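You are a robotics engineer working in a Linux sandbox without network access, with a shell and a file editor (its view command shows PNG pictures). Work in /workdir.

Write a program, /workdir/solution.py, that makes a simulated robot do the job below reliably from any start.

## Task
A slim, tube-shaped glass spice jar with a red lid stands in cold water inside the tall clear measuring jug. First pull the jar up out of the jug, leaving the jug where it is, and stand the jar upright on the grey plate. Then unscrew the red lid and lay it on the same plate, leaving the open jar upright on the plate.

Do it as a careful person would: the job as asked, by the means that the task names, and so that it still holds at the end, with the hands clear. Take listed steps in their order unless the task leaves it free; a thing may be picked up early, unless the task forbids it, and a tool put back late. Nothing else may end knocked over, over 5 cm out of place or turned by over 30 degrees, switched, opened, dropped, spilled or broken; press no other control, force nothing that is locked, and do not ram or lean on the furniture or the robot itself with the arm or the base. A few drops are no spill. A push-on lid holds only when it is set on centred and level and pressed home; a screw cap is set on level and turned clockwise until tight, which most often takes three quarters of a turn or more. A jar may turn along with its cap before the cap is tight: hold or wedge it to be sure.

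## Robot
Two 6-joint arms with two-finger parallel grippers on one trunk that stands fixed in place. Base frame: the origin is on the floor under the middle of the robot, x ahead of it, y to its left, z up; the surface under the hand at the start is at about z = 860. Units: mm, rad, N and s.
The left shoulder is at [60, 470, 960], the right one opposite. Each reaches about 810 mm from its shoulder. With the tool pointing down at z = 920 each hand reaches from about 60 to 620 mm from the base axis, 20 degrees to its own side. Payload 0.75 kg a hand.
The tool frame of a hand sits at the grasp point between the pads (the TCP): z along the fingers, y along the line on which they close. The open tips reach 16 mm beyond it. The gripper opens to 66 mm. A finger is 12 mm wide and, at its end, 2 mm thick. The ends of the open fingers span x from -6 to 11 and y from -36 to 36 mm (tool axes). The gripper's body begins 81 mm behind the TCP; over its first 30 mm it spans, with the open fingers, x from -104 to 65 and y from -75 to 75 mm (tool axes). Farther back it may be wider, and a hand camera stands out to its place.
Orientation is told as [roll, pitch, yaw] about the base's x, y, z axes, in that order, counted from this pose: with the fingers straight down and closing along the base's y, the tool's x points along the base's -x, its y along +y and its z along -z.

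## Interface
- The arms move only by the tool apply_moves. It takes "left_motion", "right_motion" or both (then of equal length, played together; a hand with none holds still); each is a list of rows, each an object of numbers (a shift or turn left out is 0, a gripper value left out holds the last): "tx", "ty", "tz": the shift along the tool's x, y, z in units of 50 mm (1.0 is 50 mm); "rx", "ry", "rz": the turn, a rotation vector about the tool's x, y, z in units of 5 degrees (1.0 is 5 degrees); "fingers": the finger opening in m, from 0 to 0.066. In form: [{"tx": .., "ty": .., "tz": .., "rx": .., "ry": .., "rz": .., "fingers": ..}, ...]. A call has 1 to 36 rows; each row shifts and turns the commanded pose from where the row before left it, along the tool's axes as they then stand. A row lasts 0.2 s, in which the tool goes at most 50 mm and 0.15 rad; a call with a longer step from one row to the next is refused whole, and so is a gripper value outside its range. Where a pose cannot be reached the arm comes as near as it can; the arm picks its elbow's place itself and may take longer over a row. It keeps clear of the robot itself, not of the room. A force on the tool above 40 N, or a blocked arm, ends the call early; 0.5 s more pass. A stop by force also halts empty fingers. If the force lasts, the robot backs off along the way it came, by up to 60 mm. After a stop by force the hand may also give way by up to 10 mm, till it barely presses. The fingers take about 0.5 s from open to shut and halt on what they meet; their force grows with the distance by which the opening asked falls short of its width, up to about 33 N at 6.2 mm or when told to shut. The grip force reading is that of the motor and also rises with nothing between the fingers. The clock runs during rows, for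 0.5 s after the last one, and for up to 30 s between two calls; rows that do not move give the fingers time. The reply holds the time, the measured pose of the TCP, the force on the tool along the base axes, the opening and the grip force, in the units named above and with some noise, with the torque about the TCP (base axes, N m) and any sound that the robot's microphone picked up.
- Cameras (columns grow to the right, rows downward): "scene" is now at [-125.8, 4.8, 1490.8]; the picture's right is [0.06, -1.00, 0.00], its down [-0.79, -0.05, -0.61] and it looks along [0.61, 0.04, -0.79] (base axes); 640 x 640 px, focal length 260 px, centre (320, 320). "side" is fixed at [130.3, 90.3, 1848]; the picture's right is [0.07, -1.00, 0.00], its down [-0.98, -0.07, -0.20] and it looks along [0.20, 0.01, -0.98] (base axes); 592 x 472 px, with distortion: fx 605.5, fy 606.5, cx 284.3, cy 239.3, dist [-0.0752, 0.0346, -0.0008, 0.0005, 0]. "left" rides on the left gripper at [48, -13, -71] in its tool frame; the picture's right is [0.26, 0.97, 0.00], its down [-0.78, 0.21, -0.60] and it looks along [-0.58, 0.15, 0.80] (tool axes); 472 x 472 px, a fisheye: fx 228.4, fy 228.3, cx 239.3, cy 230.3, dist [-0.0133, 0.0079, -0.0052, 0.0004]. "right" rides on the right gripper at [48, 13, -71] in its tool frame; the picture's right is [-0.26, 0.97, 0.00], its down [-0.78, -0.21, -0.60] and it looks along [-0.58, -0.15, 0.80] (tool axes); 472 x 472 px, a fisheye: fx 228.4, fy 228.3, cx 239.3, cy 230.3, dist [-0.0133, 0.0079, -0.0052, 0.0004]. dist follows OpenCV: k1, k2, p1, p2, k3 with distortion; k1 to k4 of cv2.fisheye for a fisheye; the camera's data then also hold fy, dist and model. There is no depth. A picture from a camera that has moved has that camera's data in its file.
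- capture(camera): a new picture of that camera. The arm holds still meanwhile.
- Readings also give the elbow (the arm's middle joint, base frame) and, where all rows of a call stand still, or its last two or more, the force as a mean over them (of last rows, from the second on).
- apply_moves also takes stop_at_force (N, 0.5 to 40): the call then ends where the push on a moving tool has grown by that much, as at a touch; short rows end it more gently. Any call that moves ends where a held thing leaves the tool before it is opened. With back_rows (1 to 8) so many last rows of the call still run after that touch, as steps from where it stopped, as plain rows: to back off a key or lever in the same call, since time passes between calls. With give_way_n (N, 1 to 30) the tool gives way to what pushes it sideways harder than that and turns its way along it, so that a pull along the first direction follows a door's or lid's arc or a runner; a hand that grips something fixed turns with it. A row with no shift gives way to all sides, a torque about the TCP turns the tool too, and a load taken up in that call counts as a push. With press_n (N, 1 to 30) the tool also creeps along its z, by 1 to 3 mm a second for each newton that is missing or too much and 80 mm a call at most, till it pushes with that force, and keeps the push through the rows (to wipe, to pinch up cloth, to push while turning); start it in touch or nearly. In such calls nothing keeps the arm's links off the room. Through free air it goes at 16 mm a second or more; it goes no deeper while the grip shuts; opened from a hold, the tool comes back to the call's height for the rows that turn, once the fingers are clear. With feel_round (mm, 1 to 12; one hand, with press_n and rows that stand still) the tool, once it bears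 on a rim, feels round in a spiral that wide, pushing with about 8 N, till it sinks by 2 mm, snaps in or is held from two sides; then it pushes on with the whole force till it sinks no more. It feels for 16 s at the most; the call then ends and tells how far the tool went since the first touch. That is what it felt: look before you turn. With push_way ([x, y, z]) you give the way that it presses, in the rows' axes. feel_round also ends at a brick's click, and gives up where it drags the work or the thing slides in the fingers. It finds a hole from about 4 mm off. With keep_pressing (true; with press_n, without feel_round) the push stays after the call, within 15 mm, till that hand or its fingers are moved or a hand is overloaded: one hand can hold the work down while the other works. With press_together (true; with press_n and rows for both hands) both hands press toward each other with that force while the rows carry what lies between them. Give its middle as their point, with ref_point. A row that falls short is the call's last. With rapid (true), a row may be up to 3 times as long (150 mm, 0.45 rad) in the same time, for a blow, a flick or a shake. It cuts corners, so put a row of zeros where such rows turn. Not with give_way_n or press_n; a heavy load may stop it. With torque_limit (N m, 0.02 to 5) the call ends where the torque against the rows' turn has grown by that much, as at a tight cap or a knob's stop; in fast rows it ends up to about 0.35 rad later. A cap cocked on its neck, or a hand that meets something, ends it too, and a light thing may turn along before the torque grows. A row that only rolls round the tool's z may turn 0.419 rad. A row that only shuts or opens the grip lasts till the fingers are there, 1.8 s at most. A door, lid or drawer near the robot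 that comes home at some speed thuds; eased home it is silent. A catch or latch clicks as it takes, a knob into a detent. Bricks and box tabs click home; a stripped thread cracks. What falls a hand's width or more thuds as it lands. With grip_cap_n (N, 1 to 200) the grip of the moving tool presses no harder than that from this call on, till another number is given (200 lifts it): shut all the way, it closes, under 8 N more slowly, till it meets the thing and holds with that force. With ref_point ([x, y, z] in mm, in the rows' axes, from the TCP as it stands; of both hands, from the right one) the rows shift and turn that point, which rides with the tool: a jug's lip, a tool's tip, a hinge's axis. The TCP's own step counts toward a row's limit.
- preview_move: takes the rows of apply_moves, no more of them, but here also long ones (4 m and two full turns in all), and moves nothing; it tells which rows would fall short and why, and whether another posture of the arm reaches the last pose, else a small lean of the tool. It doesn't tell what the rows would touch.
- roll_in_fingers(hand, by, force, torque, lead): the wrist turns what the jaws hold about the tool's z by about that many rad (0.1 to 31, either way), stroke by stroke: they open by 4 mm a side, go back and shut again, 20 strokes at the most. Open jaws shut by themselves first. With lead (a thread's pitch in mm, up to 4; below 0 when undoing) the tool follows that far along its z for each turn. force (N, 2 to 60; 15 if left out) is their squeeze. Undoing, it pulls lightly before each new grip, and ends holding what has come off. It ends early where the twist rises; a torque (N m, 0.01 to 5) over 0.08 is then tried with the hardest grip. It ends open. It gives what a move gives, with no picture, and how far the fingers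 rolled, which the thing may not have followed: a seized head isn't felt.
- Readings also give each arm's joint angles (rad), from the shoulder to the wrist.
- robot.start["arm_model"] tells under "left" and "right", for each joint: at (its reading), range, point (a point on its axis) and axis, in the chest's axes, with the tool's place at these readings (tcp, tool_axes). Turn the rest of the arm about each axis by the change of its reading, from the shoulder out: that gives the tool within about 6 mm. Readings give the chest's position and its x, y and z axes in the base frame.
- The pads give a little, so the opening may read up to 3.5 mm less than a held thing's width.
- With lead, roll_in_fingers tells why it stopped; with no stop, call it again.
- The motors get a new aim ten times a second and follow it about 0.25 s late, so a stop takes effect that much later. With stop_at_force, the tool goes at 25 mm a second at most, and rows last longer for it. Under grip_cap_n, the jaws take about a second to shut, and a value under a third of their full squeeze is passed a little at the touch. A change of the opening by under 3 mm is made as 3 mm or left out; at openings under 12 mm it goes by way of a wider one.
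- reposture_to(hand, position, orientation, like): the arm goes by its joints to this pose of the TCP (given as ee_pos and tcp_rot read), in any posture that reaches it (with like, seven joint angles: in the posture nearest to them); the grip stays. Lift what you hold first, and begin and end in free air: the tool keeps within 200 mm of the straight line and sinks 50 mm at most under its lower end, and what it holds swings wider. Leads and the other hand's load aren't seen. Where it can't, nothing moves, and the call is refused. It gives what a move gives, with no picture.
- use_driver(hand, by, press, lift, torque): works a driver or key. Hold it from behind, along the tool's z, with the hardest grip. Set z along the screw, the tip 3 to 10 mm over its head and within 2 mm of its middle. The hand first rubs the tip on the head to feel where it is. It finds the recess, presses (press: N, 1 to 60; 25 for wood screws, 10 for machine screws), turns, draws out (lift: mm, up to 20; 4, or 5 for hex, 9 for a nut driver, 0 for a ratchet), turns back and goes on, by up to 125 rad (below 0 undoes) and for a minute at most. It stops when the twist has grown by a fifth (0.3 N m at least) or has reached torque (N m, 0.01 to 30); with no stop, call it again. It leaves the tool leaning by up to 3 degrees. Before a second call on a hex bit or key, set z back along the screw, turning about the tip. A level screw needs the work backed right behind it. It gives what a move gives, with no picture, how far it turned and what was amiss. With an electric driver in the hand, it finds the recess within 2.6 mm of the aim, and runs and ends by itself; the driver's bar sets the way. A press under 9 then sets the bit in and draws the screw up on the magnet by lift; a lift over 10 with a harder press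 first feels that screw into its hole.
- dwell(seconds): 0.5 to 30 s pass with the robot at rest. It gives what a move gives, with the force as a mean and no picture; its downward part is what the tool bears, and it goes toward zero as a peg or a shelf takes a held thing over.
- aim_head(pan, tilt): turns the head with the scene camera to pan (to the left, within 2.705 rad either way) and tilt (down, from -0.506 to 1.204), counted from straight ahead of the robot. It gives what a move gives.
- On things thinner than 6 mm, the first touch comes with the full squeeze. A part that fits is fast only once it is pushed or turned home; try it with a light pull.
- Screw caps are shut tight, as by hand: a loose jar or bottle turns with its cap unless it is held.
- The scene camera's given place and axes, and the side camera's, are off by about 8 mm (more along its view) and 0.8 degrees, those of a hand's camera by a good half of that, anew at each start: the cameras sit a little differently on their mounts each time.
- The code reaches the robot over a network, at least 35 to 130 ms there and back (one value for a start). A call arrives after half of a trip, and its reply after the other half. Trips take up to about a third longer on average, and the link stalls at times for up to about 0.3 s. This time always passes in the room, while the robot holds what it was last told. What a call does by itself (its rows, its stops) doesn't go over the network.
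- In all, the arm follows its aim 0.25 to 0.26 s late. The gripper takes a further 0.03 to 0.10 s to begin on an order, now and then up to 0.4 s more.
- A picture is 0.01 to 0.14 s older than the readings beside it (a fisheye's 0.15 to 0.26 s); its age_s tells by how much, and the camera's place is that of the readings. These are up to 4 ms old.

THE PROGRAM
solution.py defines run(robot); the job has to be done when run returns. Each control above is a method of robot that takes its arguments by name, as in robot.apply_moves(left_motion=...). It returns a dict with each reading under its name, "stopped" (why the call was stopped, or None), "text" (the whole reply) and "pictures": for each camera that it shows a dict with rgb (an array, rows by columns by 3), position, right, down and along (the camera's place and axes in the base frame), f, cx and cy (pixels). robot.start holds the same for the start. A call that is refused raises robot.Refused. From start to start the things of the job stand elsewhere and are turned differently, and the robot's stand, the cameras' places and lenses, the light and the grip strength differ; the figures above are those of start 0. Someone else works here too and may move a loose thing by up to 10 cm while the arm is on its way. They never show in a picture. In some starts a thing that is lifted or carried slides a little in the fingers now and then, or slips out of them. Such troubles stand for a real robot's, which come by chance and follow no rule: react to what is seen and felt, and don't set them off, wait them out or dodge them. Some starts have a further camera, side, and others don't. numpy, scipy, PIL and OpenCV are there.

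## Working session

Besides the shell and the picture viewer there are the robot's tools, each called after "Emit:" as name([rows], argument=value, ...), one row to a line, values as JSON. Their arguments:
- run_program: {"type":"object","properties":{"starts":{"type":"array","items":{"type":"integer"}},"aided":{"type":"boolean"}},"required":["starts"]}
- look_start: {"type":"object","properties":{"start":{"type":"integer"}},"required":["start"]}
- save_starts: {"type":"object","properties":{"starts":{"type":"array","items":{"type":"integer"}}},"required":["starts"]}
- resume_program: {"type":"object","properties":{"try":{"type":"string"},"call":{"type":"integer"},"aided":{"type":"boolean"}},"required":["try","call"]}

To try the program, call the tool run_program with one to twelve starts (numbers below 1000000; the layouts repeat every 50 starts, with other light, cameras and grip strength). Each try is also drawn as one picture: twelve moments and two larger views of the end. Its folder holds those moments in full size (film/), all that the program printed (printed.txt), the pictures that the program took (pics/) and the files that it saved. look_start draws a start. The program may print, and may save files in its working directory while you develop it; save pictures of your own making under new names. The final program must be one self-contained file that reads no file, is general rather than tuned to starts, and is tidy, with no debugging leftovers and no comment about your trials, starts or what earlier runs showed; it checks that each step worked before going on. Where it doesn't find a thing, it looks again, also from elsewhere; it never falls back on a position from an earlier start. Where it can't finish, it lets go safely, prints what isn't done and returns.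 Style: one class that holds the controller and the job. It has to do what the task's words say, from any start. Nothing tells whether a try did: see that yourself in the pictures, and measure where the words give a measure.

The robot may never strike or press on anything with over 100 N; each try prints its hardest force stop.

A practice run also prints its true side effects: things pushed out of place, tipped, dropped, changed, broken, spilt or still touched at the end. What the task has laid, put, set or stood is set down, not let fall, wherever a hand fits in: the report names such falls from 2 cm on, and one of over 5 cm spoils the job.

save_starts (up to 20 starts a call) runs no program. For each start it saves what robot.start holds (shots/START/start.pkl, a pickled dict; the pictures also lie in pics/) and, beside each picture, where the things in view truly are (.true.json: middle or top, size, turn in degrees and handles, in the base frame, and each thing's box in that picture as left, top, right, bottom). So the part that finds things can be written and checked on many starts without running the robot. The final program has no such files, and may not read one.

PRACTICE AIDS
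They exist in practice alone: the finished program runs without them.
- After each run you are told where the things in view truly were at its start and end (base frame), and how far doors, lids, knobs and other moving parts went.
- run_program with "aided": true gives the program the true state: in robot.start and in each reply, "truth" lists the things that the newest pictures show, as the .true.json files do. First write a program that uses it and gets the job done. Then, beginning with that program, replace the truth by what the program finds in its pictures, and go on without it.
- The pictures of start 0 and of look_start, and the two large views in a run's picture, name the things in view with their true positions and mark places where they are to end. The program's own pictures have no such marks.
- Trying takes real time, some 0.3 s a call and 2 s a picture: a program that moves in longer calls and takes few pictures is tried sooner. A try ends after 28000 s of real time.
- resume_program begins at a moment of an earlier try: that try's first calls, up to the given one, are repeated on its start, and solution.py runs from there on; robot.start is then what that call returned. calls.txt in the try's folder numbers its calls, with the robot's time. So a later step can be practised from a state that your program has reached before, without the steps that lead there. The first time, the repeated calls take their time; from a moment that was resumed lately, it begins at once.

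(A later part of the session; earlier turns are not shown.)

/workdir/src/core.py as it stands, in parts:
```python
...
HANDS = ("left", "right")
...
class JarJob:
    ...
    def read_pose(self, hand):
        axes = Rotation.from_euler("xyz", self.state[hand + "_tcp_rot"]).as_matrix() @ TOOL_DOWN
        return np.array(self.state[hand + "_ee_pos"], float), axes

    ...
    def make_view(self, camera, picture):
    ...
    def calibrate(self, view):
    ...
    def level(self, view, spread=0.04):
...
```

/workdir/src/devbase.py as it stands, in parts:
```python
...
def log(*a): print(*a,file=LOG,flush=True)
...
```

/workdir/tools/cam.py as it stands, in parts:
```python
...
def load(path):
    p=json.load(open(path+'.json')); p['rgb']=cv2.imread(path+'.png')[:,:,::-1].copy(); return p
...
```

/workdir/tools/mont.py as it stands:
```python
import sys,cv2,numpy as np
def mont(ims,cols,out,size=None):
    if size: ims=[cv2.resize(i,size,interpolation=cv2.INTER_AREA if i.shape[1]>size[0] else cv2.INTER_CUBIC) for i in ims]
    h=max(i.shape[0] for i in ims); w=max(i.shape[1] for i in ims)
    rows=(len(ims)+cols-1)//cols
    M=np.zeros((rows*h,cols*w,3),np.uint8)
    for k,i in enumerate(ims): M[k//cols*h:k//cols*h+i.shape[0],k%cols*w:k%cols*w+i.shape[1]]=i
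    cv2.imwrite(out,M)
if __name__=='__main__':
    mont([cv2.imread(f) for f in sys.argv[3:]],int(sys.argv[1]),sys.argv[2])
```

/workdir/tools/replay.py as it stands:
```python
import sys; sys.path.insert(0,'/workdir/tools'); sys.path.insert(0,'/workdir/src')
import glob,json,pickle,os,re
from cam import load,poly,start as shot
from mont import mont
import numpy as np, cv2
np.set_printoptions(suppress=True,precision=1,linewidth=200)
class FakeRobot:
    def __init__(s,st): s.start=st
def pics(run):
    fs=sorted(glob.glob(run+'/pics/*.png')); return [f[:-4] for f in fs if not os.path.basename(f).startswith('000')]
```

```bash
cd /workdir; grep 'hy left' runs/006_start8/log.txt; grep 'hy right' runs/006_start9/log.txt | cut -c1-70; python3 - <<'E'
import sys; sys.path.insert(0,'tools')
from replay import *
from core import *
ims=[]
for s in (8,9):
  run=f'runs/006_start{s}'; log=pickle.load(open(run+'/log.pkl','rb')); P=pics(run)
  st=shot(s); j=JarJob(FakeRobot(st))
  for h in HANDS: j.calibrate(j.make_view(h,st['pictures'][h]))
  for f,l in zip(P,log):
    h=l['camera']; j.state.update(l['state']); j.arm[h].skew=np.eye(3)
    v=j.make_view(h,load(f)); ok=j.level(v); p,R=j.read_pose(h); w=np.degrees(Rotation.from_matrix(j.arm[h].skew).as_rotvec())
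    print(s,h[0],l['tag'].ljust(22),'base',w,'tool',R.T@w,np.degrees(v.level[1]),v.level[2],np.round(l['state'][h+'_joint angles'],1)[[0,4,5,6]])
    if s==8 and h=='left': ims.append(v.rgb[:,:,::-1])
mont(ims,5,'out/m.png',(300,300))
E
```

```text
hy left 0.02 [14.  0.  0. -7. 37. 37. 32.] [-5.7, 2.8, -9.6] [-0.06, -0.37, 0.03]
hy left 0.04 [ 37.  14.   0. -21.  73.  75.  79.] [-8.7, 5.2, -9.9] [-0.02, -0.35, 0.06]
hy left 0.03 [ 28.  14.   0. -23.  59.  66.  58.] [-5.2, 0.4, -2.9] [0.07, 0.39, -0.04]
hy left 0.02 [ 18.  14.   0. -18.  44.  40.  42.] [8.5, -4.5, 7.4] [0.06, 0.35, 0.05]
hy left 0.01 [  9.  14.   0. -16.  21.  28.  19.] [10.8, -5.0, 9.1] [0.03, 0.37, 0.02]
hy left 0 [ 0.  3.  0. -2. -2.  5. -3.] [9.9, -5.8, 8.1] [0.06, 0.36, 0.02]
hy left -0.01 [-19.  -6.   0.   5. -16. -16. -26.] [11.2, -3.5, 8.2] [0.05, 0.38, -0.02]
hy left -0.02 [-26. -16.   0.  10. -38. -30. -47.] [10.3, -4.1, 9.4] [0.04, 0.35, 0.01]
hy left -0.03 [-35. -27.   0.  22. -56. -51. -68.] [11.2, -4.3, 8.5] [0.06, 0.39, 0.03]
hy left -0.04 [-47. -34.   0.  29. -73. -72. -82.] [10.3, -5.3, 7.8] [0.02, 0.39, 0.06]
hy left -0.03 [-40. -34.   0.  29. -59. -59. -73.] [-1.0, 0.8, -5.2] [-0.05, -0.37, -0.02]
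hy left -0.02 [-30. -34.   0.  28. -42. -44. -47.] [-4.8, 2.2, -7.7] [-0.01, -0.32, -0.03]
hy left -0.01 [-17. -34.   0.  19. -21. -23. -33.] [-8.2, 4.1, -9.7] [-0.03, -0.36, -0.02]
hy left 0 [-10. -25.   0.   9.  -2.   0. -10.] [-8.9, 3.0, -9.3] [-0.03, -0.37, 0.04]
hy left 0.01 [  2. -14.   0.  -4.  16.  21.   7.] [-8.6, 4.2, -10.8] [-0.03, -0.37, -0.01]
hy left 0.02 [ 9. -6.  0. -9. 38. 38. 26.] [-8.8, 4.4, -9.7] [-0.01, -0.41, 0.01]
hy left 0.03 [ 23.   3.   0. -16.  52.  54.  46.] [-9.6, 3.9, -9.7] [-0.09, -0.35, 0.01]
hy left 0.04 [ 30.  14.   0. -28.  75.  75.  70.] [-9.0, 4.1, -10.7] [-0.08, -0.39, 0.01]
hy left 0 [ -3.   8.   0. -14.   3.  14.  -1.] [11.0, -5.4, 8.7] [0.05, 0.35, 0.01]
hy right 0.02 [ 19.   7.   0. -14.  34.  35.  39.] [-8.5, -5.2, -10.5]
hy right 0.04 [ 41.  27.   0. -33.  70.  77.  77.] [-10.3, -5.9, -10.7
hy right 0.03 [ 38.  27.   0. -35.  60.  63.  68.] [-0.2, 1.6, 1.3] [-
hy right 0.02 [ 22.  27.   0. -31.  42.  46.  46.] [7.2, 5.3, 9.4] [-0
hy right 0.01 [ 14.  25.   0. -19.  23.  21.  23.] [12.0, 5.7, 10.2] [
hy right 0 [  8.  16.   0. -10.  -1.   4.   2.] [11.2, 4.9, 8.7] [0.01
hy right -0.01 [ -4.   4.   0.   2. -17. -19. -15.] [12.2, 5.2, 8.9] [
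hy right -0.02 [-16.  -5.   0.   7. -36. -33. -42.] [10.9, 4.8, 9.1] [
hy right -0.03 [-27. -15.   0.  16. -55. -50. -57.] [11.4, 5.6, 9.2] [
hy right -0.04 [-37. -24.   0.  28. -78. -73. -82.] [10.9, 4.5, 8.9] [
hy right -0.03 [-32. -26.   0.  30. -64. -61. -66.] [0.7, -1.5, -6.1] 
hy right -0.02 [-20. -26.   0.  25. -45. -43. -40.] [-4.8, -2.4, -9.7]
hy right -0.01 [-13. -26.   0.  14. -26. -22. -26.] [-8.9, -4.5, -9.7]
hy right 0 [ -2. -15.   0.   6.  -3.  -5.  -1.] [-7.7, -4.7, -10.1] [0
hy right 0.01 [12. -3.  0. -5. 11. 18. 18.] [-9.2, -5.0, -10.3] [0.0, 
hy right 0.02 [ 17.   6.   0. -15.  34.  37.  39.] [-8.9, -4.9, -10.7]
hy right 0.03 [ 28.  14.   0. -24.  56.  55.  58.] [-8.6, -4.5, -11.6]
hy right 0.04 [ 41.  27.   0. -36.  72.  79.  81.] [-9.2, -4.7, -9.7] 
hy right 0 [  3.  16.   0. -14.   4.  11.   2.] [11.1, 6.1, 9.3] [-0.0
8 l 300 380 1130 0 0       base [-5.5 -0.   2.1] tool [ 5.5 -0.1 -2.1] [0.5 0.3 0.1] 39 [ 0.4 -0.   1.8  0.3]
8 l 300 380 1130 -0.8 0    base [-5.5  0.5  2.8] tool [ 4.2 -3.5 -2.9] [0.3 0.4 0.1] 33 [ 0.4 -0.   1.8 -0.4]
8 l 300 380 1130 -1.6 0    base [-2.4  0.8  2. ] tool [ 0.7 -2.5 -2. ] [0.5 0.1 0.2] 32 [ 0.4  0.   1.8 -1.2]
8 l 300 380 1130 0.8 0     base [-5.4  0.   2.1] tool [ 3.8  3.8 -2.1] [0.6 0.4 0.1] 24 [0.4 0.  1.8 1.2]
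8 l 300 380 1130 0 0       base [-5.5 -0.1  2.4] tool [ 5.5  0.  -2.4] [0.6 0.4 0.1] 36 [ 0.4 -0.   1.8  0.4]
8 l 400 300 1130 0 0.4     base [-5.8  1.2  2.7] tool [ 4.3 -1.5 -4.6] [0.2 0.4 0.2] 17 [ 0.5  0.   1.3 -0. ]
8 l 400 300 1130 0 0.8     base [-6.5  1.8  2.5] tool [ 2.9 -1.4 -6.5] [0.2 0.3 0.2] 27 [ 0.5  0.   0.8 -0. ]
8 l 300 250 1130 0 0       base [-4.8  1.8  2.4] tool [ 4.8  1.8 -2.4] [0.5 0.3 0.1] 32 [0.7 0.  1.8 0.7]
8 l 280 100 1130 0 0       base [-4.3  3.1  2.1] tool [ 4.3  3.1 -2.1] [0.3 0.3 0.1] 40 [1.  0.  1.9 1. ]
8 l 420 150 1130 0 0.3     base [-5.2  2.9  2.3] tool [ 4.8 -1.3 -3.9] [0.3 0.4 0.2] 20 [ 0.7  0.   1.6 -0. ]
8 l 300 50 1130 0 0.8      base [-4.6  5.   2.6] tool [ 2.8 -1.5 -6.6] [0.1 0.1 0.1] 73 [ 1.1 -0.   0.8  0. ]
8 l 300 0 1130 0 1.2       base [-5.   5.   2.7] tool [-0.1 -2.2 -7.2] [0.1 0.1 0.2] 69 [ 1.1  0.   0.2 -0. ]
8 l 300 -50 1130 -0.5 1.57 base [-2.2  5.6  3. ] tool [-2.9 -2.6 -5.5] [0.1 0.1 0.3] 52 [ 0.9  1.9  0.8 -2.1]
8 l 250 250 1200 0 0       base [-2.7  2.3  1.4] tool [ 2.7  2.3 -1.4] [0.7 0.3 0.1] 49 [0.8 0.  2.  0.8]
8 l 300 380 1130 0 0       base [-5.2 -0.   2.1] tool [ 5.3 -0.  -2. ] [0.4 0.4 0.1] 33 [0.4 0.  1.8 0.4]
8 r 300 380 1130 0 0       base [ 0.1 -1.9  2.3] tool [-0.1 -1.9 -2.2] [0.4 0.2 0.1] 42 [ 0.4 -0.   1.8  0.3]
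8 r 300 380 1130 -0.8 0    base [ 0.5 -1.7  1.7] tool [ 0.9 -1.6 -1.7] [0.3 0.2 0.1] 20 [ 0.4 -0.   1.8 -0.4]
8 r 300 380 1130 -1.6 0    base [-0.1 -0.   2.3] tool [ 0.   0.2 -2.3] [0.2 0.9 0.1] 20 [ 0.4 -0.   1.8 -1.2]
8 r 300 380 1130 0.8 0     base [ 1.6 -1.   2.2] tool [-1.9  0.4 -2.2] [0.4 0.1 0.1] 27 [ 0.4 -0.   1.8  1.1]
8 r 300 380 1130 0 0       base [ 0.3 -1.8  1.9] tool [-0.4 -1.8 -1.9] [0.4 0.2 0.1] 42 [0.4 0.  1.8 0.4]
8 r 400 300 1130 0 0.4     base [ 0.  -2.6  1.9] tool [ 0.4 -2.3 -2.2] [0.4 0.4 0.2] 14 [ 0.5 -0.   1.3  0. ]
8 r 400 300 1130 0 0.8     base [-1.1  0.1  0.8] tool [ 0.1  0.7 -1.2] [0.3 0.6 0.2] 18 [ 0.5  0.   0.8 -0. ]
8 r 300 250 1130 0 0       base [ 0.8 -1.1  2.2] tool [-0.8 -1.1 -2.2] [0.3 0.2 0.1] 42 [0.7 0.  1.8 0.7]
8 r 280 100 1130 0 0       base [ 1.5 -1.   2.1] tool [-1.5 -1.  -2.1] [0.3 0.1 0.1] 43 [1. 0. 2. 1.]
8 r 420 150 1130 0 0.3     base [ 0.7 -2.6  2. ] tool [ 0.6 -2.4 -2.3] [0.3 0.3 0.1] 14 [ 0.7  0.   1.6 -0. ]
8 r 300 50 1130 0 0.8      base [-3.4 -2.8  0.7] tool [ 2.3  1.6 -3.5] [0.4 0.2 0.1] 14 [ 1.1 -0.   0.8 -0. ]
8 r 300 0 1130 0 1.2       base [ 2.5 -4.  -1.1] tool [ 1.9 -4.  -1.9] [0.4 0.3 0.8] 10 [ 1.1 -0.   0.2  0. ]
8 r 300 -50 1130 -0.5 1.57 base [ 4.1 -1.9 -2.3] tool [ 2.3 -4.  -2.2] [0.5 0.2 0.5] 8 [ 0.9  1.9  0.8 -2.1]
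8 r 250 250 1200 0 0       base [ 1.3 -1.2  2.2] tool [-1.3 -1.1 -2.2] [0.4 0.2 0.1] 44 [0.8 0.  2.  0.8]
8 r 300 380 1130 0 0       base [ 0.4 -1.4  2.3] tool [-0.3 -1.4 -2.3] [0.6 0.2 0.1] 40 [0.4 0.  1.8 0.4]
9 l 300 380 1130 0 0       base [-3.   0.1 -0.2] tool [3.  0.1 0.2] [0.3 0.3 0.1] 25 [ 0.4 -0.   1.8  0.3]
9 l 300 380 1130 -0.8 0    base [-1.7 -0.9 -0.2] tool [ 0.6 -1.8  0.2] [0.8 0.4 0.2] 18 [ 0.4  0.   1.8 -0.4]
9 l 300 380 1130 -1.6 0    base [ 0.   0.7 -0.1] tool [0.7 0.  0.1] [0.5 0.3 0.2] 13 [ 0.4  0.   1.8 -1.2]
9 l 300 380 1130 0.8 0     base [-1.8  0.6 -0.5] tool [0.8 1.7 0.5] [0.7 0.3 0.1] 11 [0.4 0.  1.8 1.1]
9 l 300 380 1130 0 0       base [-1.7 -0.2 -0.1] tool [ 1.7 -0.2  0.1] [0.9 0.4 0.1] 22 [0.4 0.  1.8 0.4]
9 l 400 300 1130 0 0.4     base [0.4 3.1 5.8] tool [-1.3  3.  -5.8] [0.3 0.4 0.6] 10 [ 0.5  0.   1.3 -0. ]
9 l 400 300 1130 0 0.8     base [-1.6 -0.1  0.9] tool [ 0.4 -0.8 -1.6] [0.2 0.3 0.2] 23 [ 0.5 -0.   0.8  0. ]
9 l 300 250 1130 0 0       base [-1.5 -0.7 -0.3] tool [ 1.5 -0.7  0.3] [0.8 0.3 0.2] 20 [ 0.7 -0.   1.8  0.7]
9 l 280 100 1130 0 0       base [-1.3  2.8 -0.2] tool [1.3 2.8 0.2] [0.5 0.6 0.2] 31 [ 1.  -0.   1.9  1. ]
9 l 420 150 1130 0 0.3     base [-1.1  1.8 -0.2] tool [ 2.   0.5 -0.4] [0.3 0.7 0.2] 14 [ 0.7 -0.   1.6 -0. ]
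9 l 300 50 1130 0 0.8      base [-1.   1.8  1.3] tool [ 0.5  0.1 -2.3] [0.1 0.2 0.2] 47 [ 1.1 -0.   0.8  0. ]
9 l 300 0 1130 0 1.2       base [-1.6  1.1  1.2] tool [-0.5 -0.9 -2. ] [0.1 0.1 0.2] 51 [ 1.1  0.   0.2 -0. ]
9 l 300 -50 1130 -0.5 1.57 base [-1.4  1.2  1.7] tool [-1.7 -1.5 -1.1] [0.2 0.1 0.2] 49 [ 0.9  1.9  0.8 -2.1]
9 l 250 250 1200 0 0       base [ 0.1  0.5 -0.6] tool [-0.1  0.6  0.6] [0.7 0.3 0.2] 13 [0.9 0.  2.  0.9]
9 l 300 380 1130 0 0       base [-2.  -0.  -0.1] tool [ 2.  -0.   0.1] [0.8 0.4 0.1] 21 [0.4 0.  1.8 0.4]
9 r 300 380 1130 0 0       base [-3.6 -1.8  3.1] tool [ 3.6 -1.8 -3.1] [0.2 0.5 0.1] 37 [0.4 0.  1.8 0.3]
9 r 300 380 1130 -0.8 0    base [-3.2 -1.7  0.8] tool [ 3.5  1.1 -0.9] [0.2 0.4 0.1] 23 [ 0.4 -0.   1.8 -0.4]
9 r 300 380 1130 -1.6 0    base [-2.4 -1.4  0.8] tool [ 1.3  2.5 -0.8] [0.4 0.3 0.1] 30 [ 0.4  0.   1.8 -1.2]
9 r 300 380 1130 0.8 0     base [-3.7 -1.3  3.2] tool [ 1.7 -3.5 -3.2] [0.2 0.2 0.1] 41 [0.4 0.  1.8 1.1]
9 r 300 380 1130 0 0       base [-2.9 -1.6  0.5] tool [ 2.9 -1.7 -0.5] [0.1 0.4 0.1] 37 [0.4 0.  1.8 0.4]
9 r 400 300 1130 0 0.4     base [-4.  -1.4  1. ] tool [ 3.5  0.5 -2.6] [0.2 0.3 0.1] 16 [ 0.5  0.   1.3 -0. ]
9 r 400 300 1130 0 0.8     base [-4.8 -1.7  2. ] tool [ 2.1  0.7 -5. ] [0.1 0.3 0.1] 27 [ 0.5  0.   0.8 -0. ]
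9 r 300 250 1130 0 0       base [-3.3 -2.5  2.1] tool [ 3.3 -2.5 -2.1] [0.3 0.3 0.1] 33 [0.7 0.  1.8 0.7]
9 r 280 100 1130 0 0       base [-2.4 -3.1  1.5] tool [ 2.4 -3.1 -1.5] [0.3 0.2 0.1] 26 [1.  0.  1.9 1. ]
9 r 420 150 1130 0 0.3     base [-3.4 -2.6  1.9] tool [ 3.5  0.3 -3.1] [0.5 0.3 0.2] 13 [ 0.7  0.   1.6 -0. ]
9 r 300 50 1130 0 0.8      base [-3.8 -3.4  0.9] tool [ 2.7  1.6 -4. ] [0.5 0.5 0.2] 22 [ 1.1 -0.   0.8  0. ]
9 r 300 0 1130 0 1.2       base [ 2.  -4.9  1.7] tool [-0.3 -4.  -3.8] [0.4 0.2 0.2] 14 [ 1.1 -0.   0.2  0. ]
9 r 300 -50 1130 -0.5 1.57 base [-4.  -3.8  2.4] tool [-2.4  4.2 -3.5] [0.4 0.2 0.2] 12 [ 0.9  1.9  0.8 -2.1]
9 r 250 250 1200 0 0       base [-1.9 -3.5  2.2] tool [ 1.9 -3.5 -2.2] [0.3 0.3 0.1] 32 [0.9 0.  2.  0.8]
9 r 300 380 1130 0 0       base [-3.7 -1.5  2. ] tool [ 3.7 -1.5 -2. ] [0.3 0.3 0.1] 37 [0.4 0.  1.8 0.4]
```

View /workdir/out/m.png

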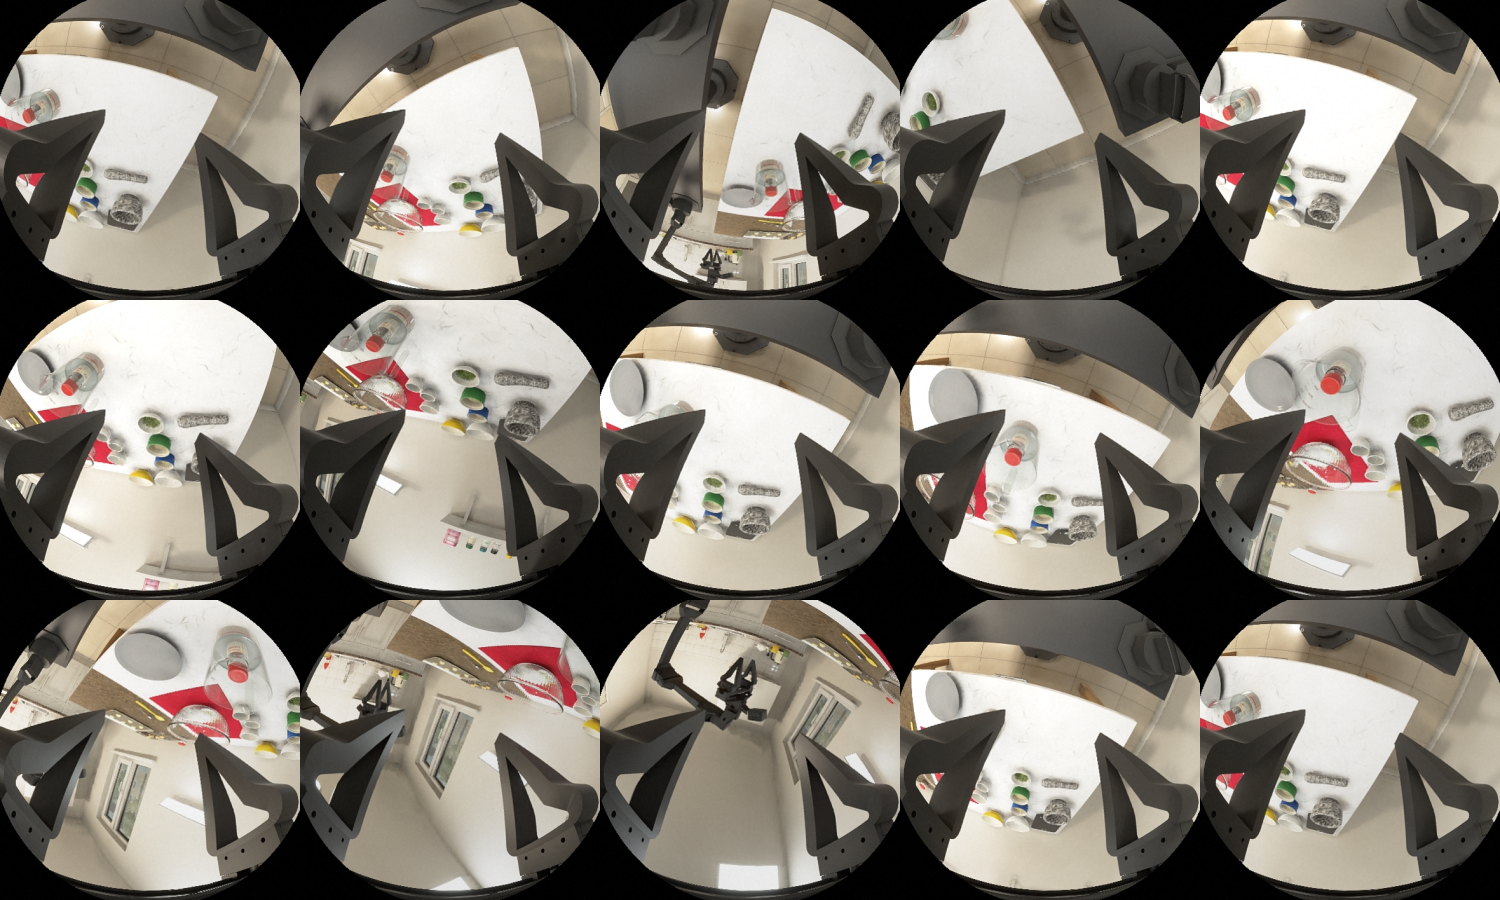

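```bash
cd /workdir; cat src/core.py
```

```text
from types import SimpleNamespace

import cv2
import numpy as np
from scipy.ndimage import map_coordinates
from scipy.optimize import least_squares
from scipy.spatial.transform import Rotation

HANDS = ("left", "right")
UP = np.array([0.0, 0.0, 1.0])
TOOL_DOWN = np.diag([-1.0, 1.0, -1.0])
COUNTER_Z = 860.0
LID_RADIUS, LID_HEIGHT = 19.3, 18.0
JAR_HEIGHT = 103.0
TIP = 16.0
WRIST_TO_TCP = 200.0
ARM_REACH = 590.0
FINGER_EDGES = (
    ((-1.2, 0.2, 16.0), (-21.4, 5.7, -40.0), 16, 1),
    ((8.4, 2.4, 16.0), (14.8, 15.4, -15.0), 12, -1),
    ((7.0, 0.2, 16.0), (0.2, 0.2, 16.0), 5, 1),
)
CAMERA_PLACE = np.array([48.2, -12.8, -71.2])
CAMERA_AXES = np.array([[0.2562, 0.9666, 0.0], [-0.7758, 0.2056, -0.5966], [-0.5767, 0.1529, 0.8026]])


def unit(v):
    return v / np.linalg.norm(v, axis=-1, keepdims=True)


def turn(rotvec):
    return Rotation.from_rotvec(rotvec).as_matrix()


def turn_between(a, b):
    return Rotation.from_matrix(b @ a.T).as_rotvec()


def nearest_rotation(m):
    u, _, vt = np.linalg.svd(m)
    return u @ vt


def sample(image, uv):
    return map_coordinates(image, [uv[..., 1], uv[..., 0]], order=1, mode="nearest")


def to_pixels(view, local):
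    k = view.dist
    if view.fisheye:
        r = np.hypot(local[..., 0], local[..., 1]) + 1e-9
        t = np.arctan2(r, local[..., 2])
        bent = t * np.polyval([k[3], k[2], k[1], k[0], 1.0], np.minimum(t, 1.6) ** 2)
        return local[..., :2] * (bent / r)[..., None] * view.f + view.centre
    x, y = np.moveaxis(local[..., :2] / np.maximum(local[..., 2:], 1e-6), -1, 0)
    r2 = x * x + y * y
    gain = np.polyval([k[4], k[1], k[0], 1.0], np.minimum(r2, 1.5))
    bent = [x * gain + 2 * k[2] * x * y + k[3] * (r2 + 2 * x * x),
            y * gain + 2 * k[3] * x * y + k[2] * (r2 + 2 * y * y)]
    return np.stack(bent, -1) * view.f + view.centre


def project(view, points):
    return to_pixels(view, (points - view.position) @ view.axes)


def rays(view, uv):
    wanted = (np.asarray(uv, float) - view.centre) / view.f
    flat = wanted.copy()
    for _ in range(10):
        if view.fisheye:
            t = np.linalg.norm(flat, axis=-1, keepdims=True) + 1e-9
            local = np.concatenate([flat * np.sin(t) / t, np.cos(t)], -1)
        else:
            local = np.concatenate([flat, np.ones_like(flat[..., :1])], -1)
        flat += wanted - (to_pixels(view, local) - view.centre) / view.f
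    return unit(local) @ view.axes.T


def on_level(view, uv, z):
    way = rays(view, uv)
    return view.position + way * (z - view.position[2]) / np.minimum(way[..., 2:], -1e-3)


def ring(centre, radius, axis=UP, count=48):
    a = unit(np.cross(axis, [0.3, 0.9, 0.1]))
    t = np.linspace(0, 2 * np.pi, count, endpoint=False)[:, None]
    return centre + radius * (np.cos(t) * a + np.sin(t) * np.cross(axis, a))


def redness(rgb):
    r, g, b = np.moveaxis(cv2.GaussianBlur(rgb.astype(np.float32), (0, 0), 0.8), -1, 0)
    return (r - g - np.maximum(g - b, 0)) / (r + 40)


class Unfinished(Exception):
    pass


class JarJob:
    def __init__(self, robot):
        self.robot = robot
        self.state = dict(robot.start)
        self.arm = {}
        for hand, side in zip(HANDS, (1, -1)):
            flip = np.array([1, side, 1])
            self.arm[hand] = SimpleNamespace(
                side=side,
                shoulder=np.add(robot.start["chest position"], robot.start["arm_model"][hand]["point"][1]),
                camera_place=CAMERA_PLACE * flip,
                camera_axes=nearest_rotation((CAMERA_AXES * flip * [[side], [1], [1]]).T),
                skew=np.eye(3))

    def call(self, control, **args):
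        reply = getattr(self.robot, control)(**args)
        self.state.update(reply)
        return reply

    def read_pose(self, hand):
        axes = Rotation.from_euler("xyz", self.state[hand + "_tcp_rot"]).as_matrix() @ TOOL_DOWN
        return np.array(self.state[hand + "_ee_pos"], float), axes

    def pose(self, hand):
        position, axes = self.read_pose(hand)
        return position, self.arm[hand].skew @ axes

    def opening(self, hand):
        return self.state[hand + "_opening"]

    def rows(self, hand, path, step, step_turn=0.12):
        position, axes = self.read_pose(hand)
        rows = []
        for goal, goal_axes in path:
            spin = turn_between(axes, self.arm[hand].skew.T @ goal_axes)
            count = int(max(np.linalg.norm(goal - position) / step, np.linalg.norm(spin) / step_turn)) + 1
            for _ in range(count):
                values = np.r_[axes.T @ (goal - position) / 50, np.degrees(axes.T @ spin) / 5] / count
                rows.append(dict(zip(("tx", "ty", "tz", "rx", "ry", "rz"), values.tolist())))
                axes = turn(spin / count) @ axes
            position = goal
        return rows

    def play(self, hand, rows, **options):
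        for first in range(0, len(rows), 36):
            stopped = self.call("apply_moves", **{hand + "_motion": rows[first:first + 36]}, **options)["stopped"]
            if stopped:
                return stopped
        return None

    def move(self, hand, path, step=25.0, **options):
        return self.play(hand, self.rows(hand, path, step), **options)

    def settle(self, hand, position, axes, within=1.2, step=25.0, tries=5):
        for _ in range(tries):
            stopped = self.move(hand, [(position, axes)], step)
            now, now_axes = self.pose(hand)
            if stopped or (np.linalg.norm(now - position) < within and np.linalg.norm(turn_between(now_axes, axes)) < 0.025):
                return stopped
        return None

    def fingers(self, hand, width, **options):
        return self.play(hand, [{"fingers": width / 1000}, {}], **options)

    def outward(self, hand, point):
        return unit((point - self.arm[hand].shoulder) * [1, 1, 0])

    def leaning(self, out, lean):
        z = out * np.sin(lean) - UP * np.cos(lean)
        y = np.cross(UP, out)
        return np.column_stack([np.cross(y, z), y, z])

    def reaches(self, hand, position, axes):
        return np.linalg.norm(position - WRIST_TO_TCP * axes[:, 2] - self.arm[hand].shoulder) < ARM_REACH

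    def from_above(self, hand, point, least=0.0):
        for lean in np.arange(least, 1.0, 0.01):
            axes = self.leaning(self.outward(hand, point), lean)
            if self.reaches(hand, point, self.arm[hand].skew.T @ axes):
                return axes
        return None

    def look(self, camera):
        picture = self.robot.capture(camera=camera)["pictures"][camera]
        return self.make_view(camera, picture)

    def make_view(self, camera, picture):
        view = SimpleNamespace(
            camera=camera, rgb=np.asarray(picture["rgb"]), fisheye=picture.get("model") == "fisheye",
            f=np.array([picture["f"], picture.get("fy", picture["f"])]),
            centre=np.array([picture["cx"], picture["cy"]]), dist=picture.get("dist", np.zeros(5)),
            position=np.array(picture["position"], float),
            axes=nearest_rotation(np.array([picture["right"], picture["down"], picture["along"]], float).T))
        if camera in HANDS:
            self.place_view(view)
        return view

    def place_view(self, view):
        arm = self.arm[view.camera]
        position, axes = self.pose(view.camera)
        view.position, view.axes = position + axes @ arm.camera_place, axes @ arm.camera_axes

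    def calibrate(self, view):
        arm = self.arm[view.camera]
        points, ways, signs = [], [], []
        for side in (-1, 1):
            for a, b, count, sign in FINGER_EDGES:
                a, b = (np.add(p, [0, self.opening(view.camera) / 2, 0]) * [1, side, 1] for p in (a, b))
                points.append(np.linspace(a, b, count + 1)[1:])
                ways += [unit(b - a)] * count
                signs += [-side * sign] * count
        points, nominal = np.vstack(points), CAMERA_PLACE * [1, arm.side, 1]

        def pixels(place, shift=0.0):
            return to_pixels(view, (points + shift - place[..., None, :]) @ arm.camera_axes)

        along = unit(pixels(nominal, np.array(ways)) - pixels(nominal))
        out = along[:, ::-1] * [1, -1] * np.array(signs)[:, None]
        grey = cv2.GaussianBlur(view.rgb.astype(np.float32).mean(2), (0, 0), 0.8)
        light = np.log(grey + 30)
        span = np.arange(-13.0, 13.1)
        places = nominal + np.stack(np.meshgrid(span, span, span), -1).reshape(-1, 3)
        uv = pixels(places)
        place = places[np.clip(sample(light, uv + 2.5 * out) - sample(light, uv - 2.5 * out), -0.3, 0.5).sum(1).argmax()]
        for _ in range(2):
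            probes = pixels(place)[:, None] + out[:, None] * np.arange(-4, 4.1, 0.25)[:, None]
            rise = sample(grey, probes + 0.7 * out[:, None]) - sample(grey, probes - 0.7 * out[:, None])
            edges, seen = probes[np.arange(len(probes)), rise.argmax(1)], rise.max(1) > 10
            fit = least_squares(lambda p: ((edges - pixels(p)) * out).sum(1) * seen, place, loss="cauchy", f_scale=0.5)
            place = fit.x
        if np.mean(seen & (np.abs(fit.fun) < 1.0)) < 0.7:
            return False
        arm.camera_place = place
        self.place_view(view)
        return True

    def straight_edges(self, view):
        size, focal = 900, 230.0
        grid = (np.stack(np.meshgrid(np.arange(size), np.arange(size)), -1) - size / 2) / focal
        source = to_pixels(view, np.dstack([grid, np.ones((size, size))])).astype(np.float32)
        grey = (255 * (cv2.cvtColor(view.rgb, cv2.COLOR_RGB2GRAY) / 255) ** 0.7).astype(np.uint8)
        flat = cv2.remap(grey, source, None, cv2.INTER_CUBIC, borderMode=cv2.BORDER_REPLICATE)
        found = cv2.createLineSegmentDetector(cv2.LSD_REFINE_STD, 0.7, 0.6, 1.2).detect(flat)[0]
        if found is None:
            return np.zeros((0, 2, 3))
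        ends = unit(np.dstack([(found.reshape(-1, 2, 2) - size / 2) / focal, np.ones((len(found), 2))]))
        keep = np.linalg.norm(ends[:, 0] - ends[:, 1], axis=1) > 0.07
        hidden = self.own_hand(view, 6)
        for share in (0.15, 0.5, 0.85):
            keep &= sample(hidden, to_pixels(view, ends[:, 0] * share + ends[:, 1] * (1 - share))) == 0
        return ends[keep] @ view.axes.T

    def own_hand(self, view, margin):
        arm = self.arm[view.camera]
        half = self.opening(view.camera) / 2
        mask = np.ones(view.rgb.shape[:2], np.uint8)
        cv2.circle(mask, tuple(view.centre.astype(int).tolist()), 243, 0, -1)
        mask[[0, -1]] = mask[:, [0, -1]] = 1
        blade = [(-1.2, 0, 16), (8.4, 0, 16), (8.4, 2.4, 16), (14.8, 15.4, -15), (20, 5, -30), (20, 22, -30), (-24, 6, -46)]
        knuckle = [(x, y, z) for x, z in ((21, -31), (29, -40), (29, -50), (22, -66), (-24, -66), (-24, -46)) for y in (5.5, 27)]
        parts = [np.add(part, [0, half, 0]) * [1, side, 1] for part in (blade, knuckle) for side in (-1, 1)]
        parts.append(np.array([(x, y, z) for x in (-24, 20) for y in (-75, 75) for z in (-64, -66)]))
        parts.append(np.array([(x, y, z) for x in (-104, 0) for y in (-75, 75) for z in (-66, -110)]))
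        for corners in parts:
            lines = np.linspace(corners[:, None], corners[None], 12).reshape(12, -1, 3)
            uv = np.round(to_pixels(view, (lines - arm.camera_place) @ arm.camera_axes)).astype(np.int32)
            part = np.zeros_like(mask)
            cv2.polylines(part, list(np.ascontiguousarray(uv.transpose(1, 0, 2))), False, 1)
            cv2.drawContours(mask, cv2.findContours(part, cv2.RETR_EXTERNAL, cv2.CHAIN_APPROX_SIMPLE)[0], -1, 1, -1)
        return cv2.dilate(mask, np.ones((2 * margin + 1,) * 2, np.uint8)).astype(np.float32)

    def level(self, view, spread=0.04):
        arm = self.arm[view.camera]
        ends = self.straight_edges(view)
        if len(ends) < 6:
            return False
        length = np.linalg.norm(ends[:, 0] - ends[:, 1], axis=1)
        normal, middle = unit(np.cross(ends[:, 0], ends[:, 1])), unit(ends.sum(1))
        noise = np.hypot(0.001 / length ** 1.2, 0.003)

        def misses(spin):
            back = np.swapaxes(turn(spin), -1, -2)
            return normal @ back / np.sqrt(np.maximum(1 - (middle @ back) ** 2, 0.05))

        span = np.radians(np.arange(-10.0, 10.1))
        spins = np.stack(np.meshgrid(span, span, span), -1).reshape(-1, 3)
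        votes = np.exp(-0.5 * (np.abs(misses(spins)).min(2) / np.hypot(noise, 0.012)) ** 2) @ length ** 0.7
        spin = spins[(votes - 0.03 * ((spins / spread) ** 2).sum(1)).argmax()]
        for slack in (0.012, 0.005, 0.0):
            miss, sigma = np.abs(misses(spin)), np.hypot(noise, slack)
            used = np.flatnonzero(miss.min(1) < 3 * sigma)
            axis = miss.argmin(1)[used]
            fit = least_squares(lambda s: np.r_[misses(s)[used, axis] / sigma[used], s / spread], spin, loss="cauchy")
            spin = fit.x
        doubt = np.sqrt(np.diag(np.linalg.inv(fit.jac.T @ fit.jac + np.eye(3) / spread ** 2)))
        view.level = (spin, doubt, len(used))
        if len(used) < 6 or doubt.max() > 0.02:
            return False
        arm.skew = turn(spin) @ arm.skew
        self.place_view(view)
        return True

    def lid_outline(self, view, top, axis, normals):
        rim = np.vstack([ring(top - axis * depth, radius, axis, 90) for depth, radius in
                         ((0.0, LID_RADIUS - 1.5), (1.5, LID_RADIUS), (LID_HEIGHT, LID_RADIUS))])
        uv = project(view, rim)
        return uv[(uv @ normals.T).argmax(0)]

    def fit_lid(self, view, top, axis=UP):
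        red = redness(view.rgb)
        hidden = self.own_hand(view, 3) if view.camera in HANDS else np.zeros_like(red)
        t = np.linspace(0, 2 * np.pi, 60, endpoint=False)
        normals = np.column_stack([np.cos(t), np.sin(t)])
        for reach in (0.35, 0.2, 0.1):
            outline = self.lid_outline(view, top, axis, normals)
            size = np.linalg.norm(outline - outline.mean(0), axis=1).mean()
            offsets = np.arange(-1, 1.001, 0.02) * max(reach * size, 3.0)
            probes = outline[:, None] + normals[:, None] * offsets[:, None]
            fall = sample(red, probes - normals[:, None]) - sample(red, probes + normals[:, None])
            edges = probes[np.arange(len(t)), fall.argmax(1)]
            free = sample(hidden, edges) == 0
            seen = free & (fall.max(1) > 0.04)
            if seen.sum() < 12:
                return None
            fit = least_squares(lambda p: ((edges - self.lid_outline(view, p, axis, normals)) * normals).sum(1) * seen,
                                top, loss="cauchy", f_scale=max(0.5, 0.15 * reach * size), x_scale=10.0)
            top = fit.x
        good = seen & (np.abs(fit.fun) < 1.2)
        view.lid = (edges, good)
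        return SimpleNamespace(top=top, share=good.sum() / max(free.sum(), 1), count=good.sum())

    def red_blobs(self, view, z):
        count, _, stats, centres = cv2.connectedComponentsWithStats((redness(view.rgb) > 0.25).astype(np.uint8))
        found = []
        for area, centre in zip(stats[1:, cv2.CC_STAT_AREA], centres[1:]):
            top = on_level(view, centre, z - LID_HEIGHT / 2) + UP * LID_HEIGHT / 2
            outline = project(view, np.vstack([ring(top, LID_RADIUS), ring(top - UP * LID_HEIGHT, LID_RADIUS)]))
            if 0.45 < area / max(cv2.contourArea(cv2.convexHull(outline.astype(np.float32))), 40) < 1.7:
                found.append(top)
        return found
```

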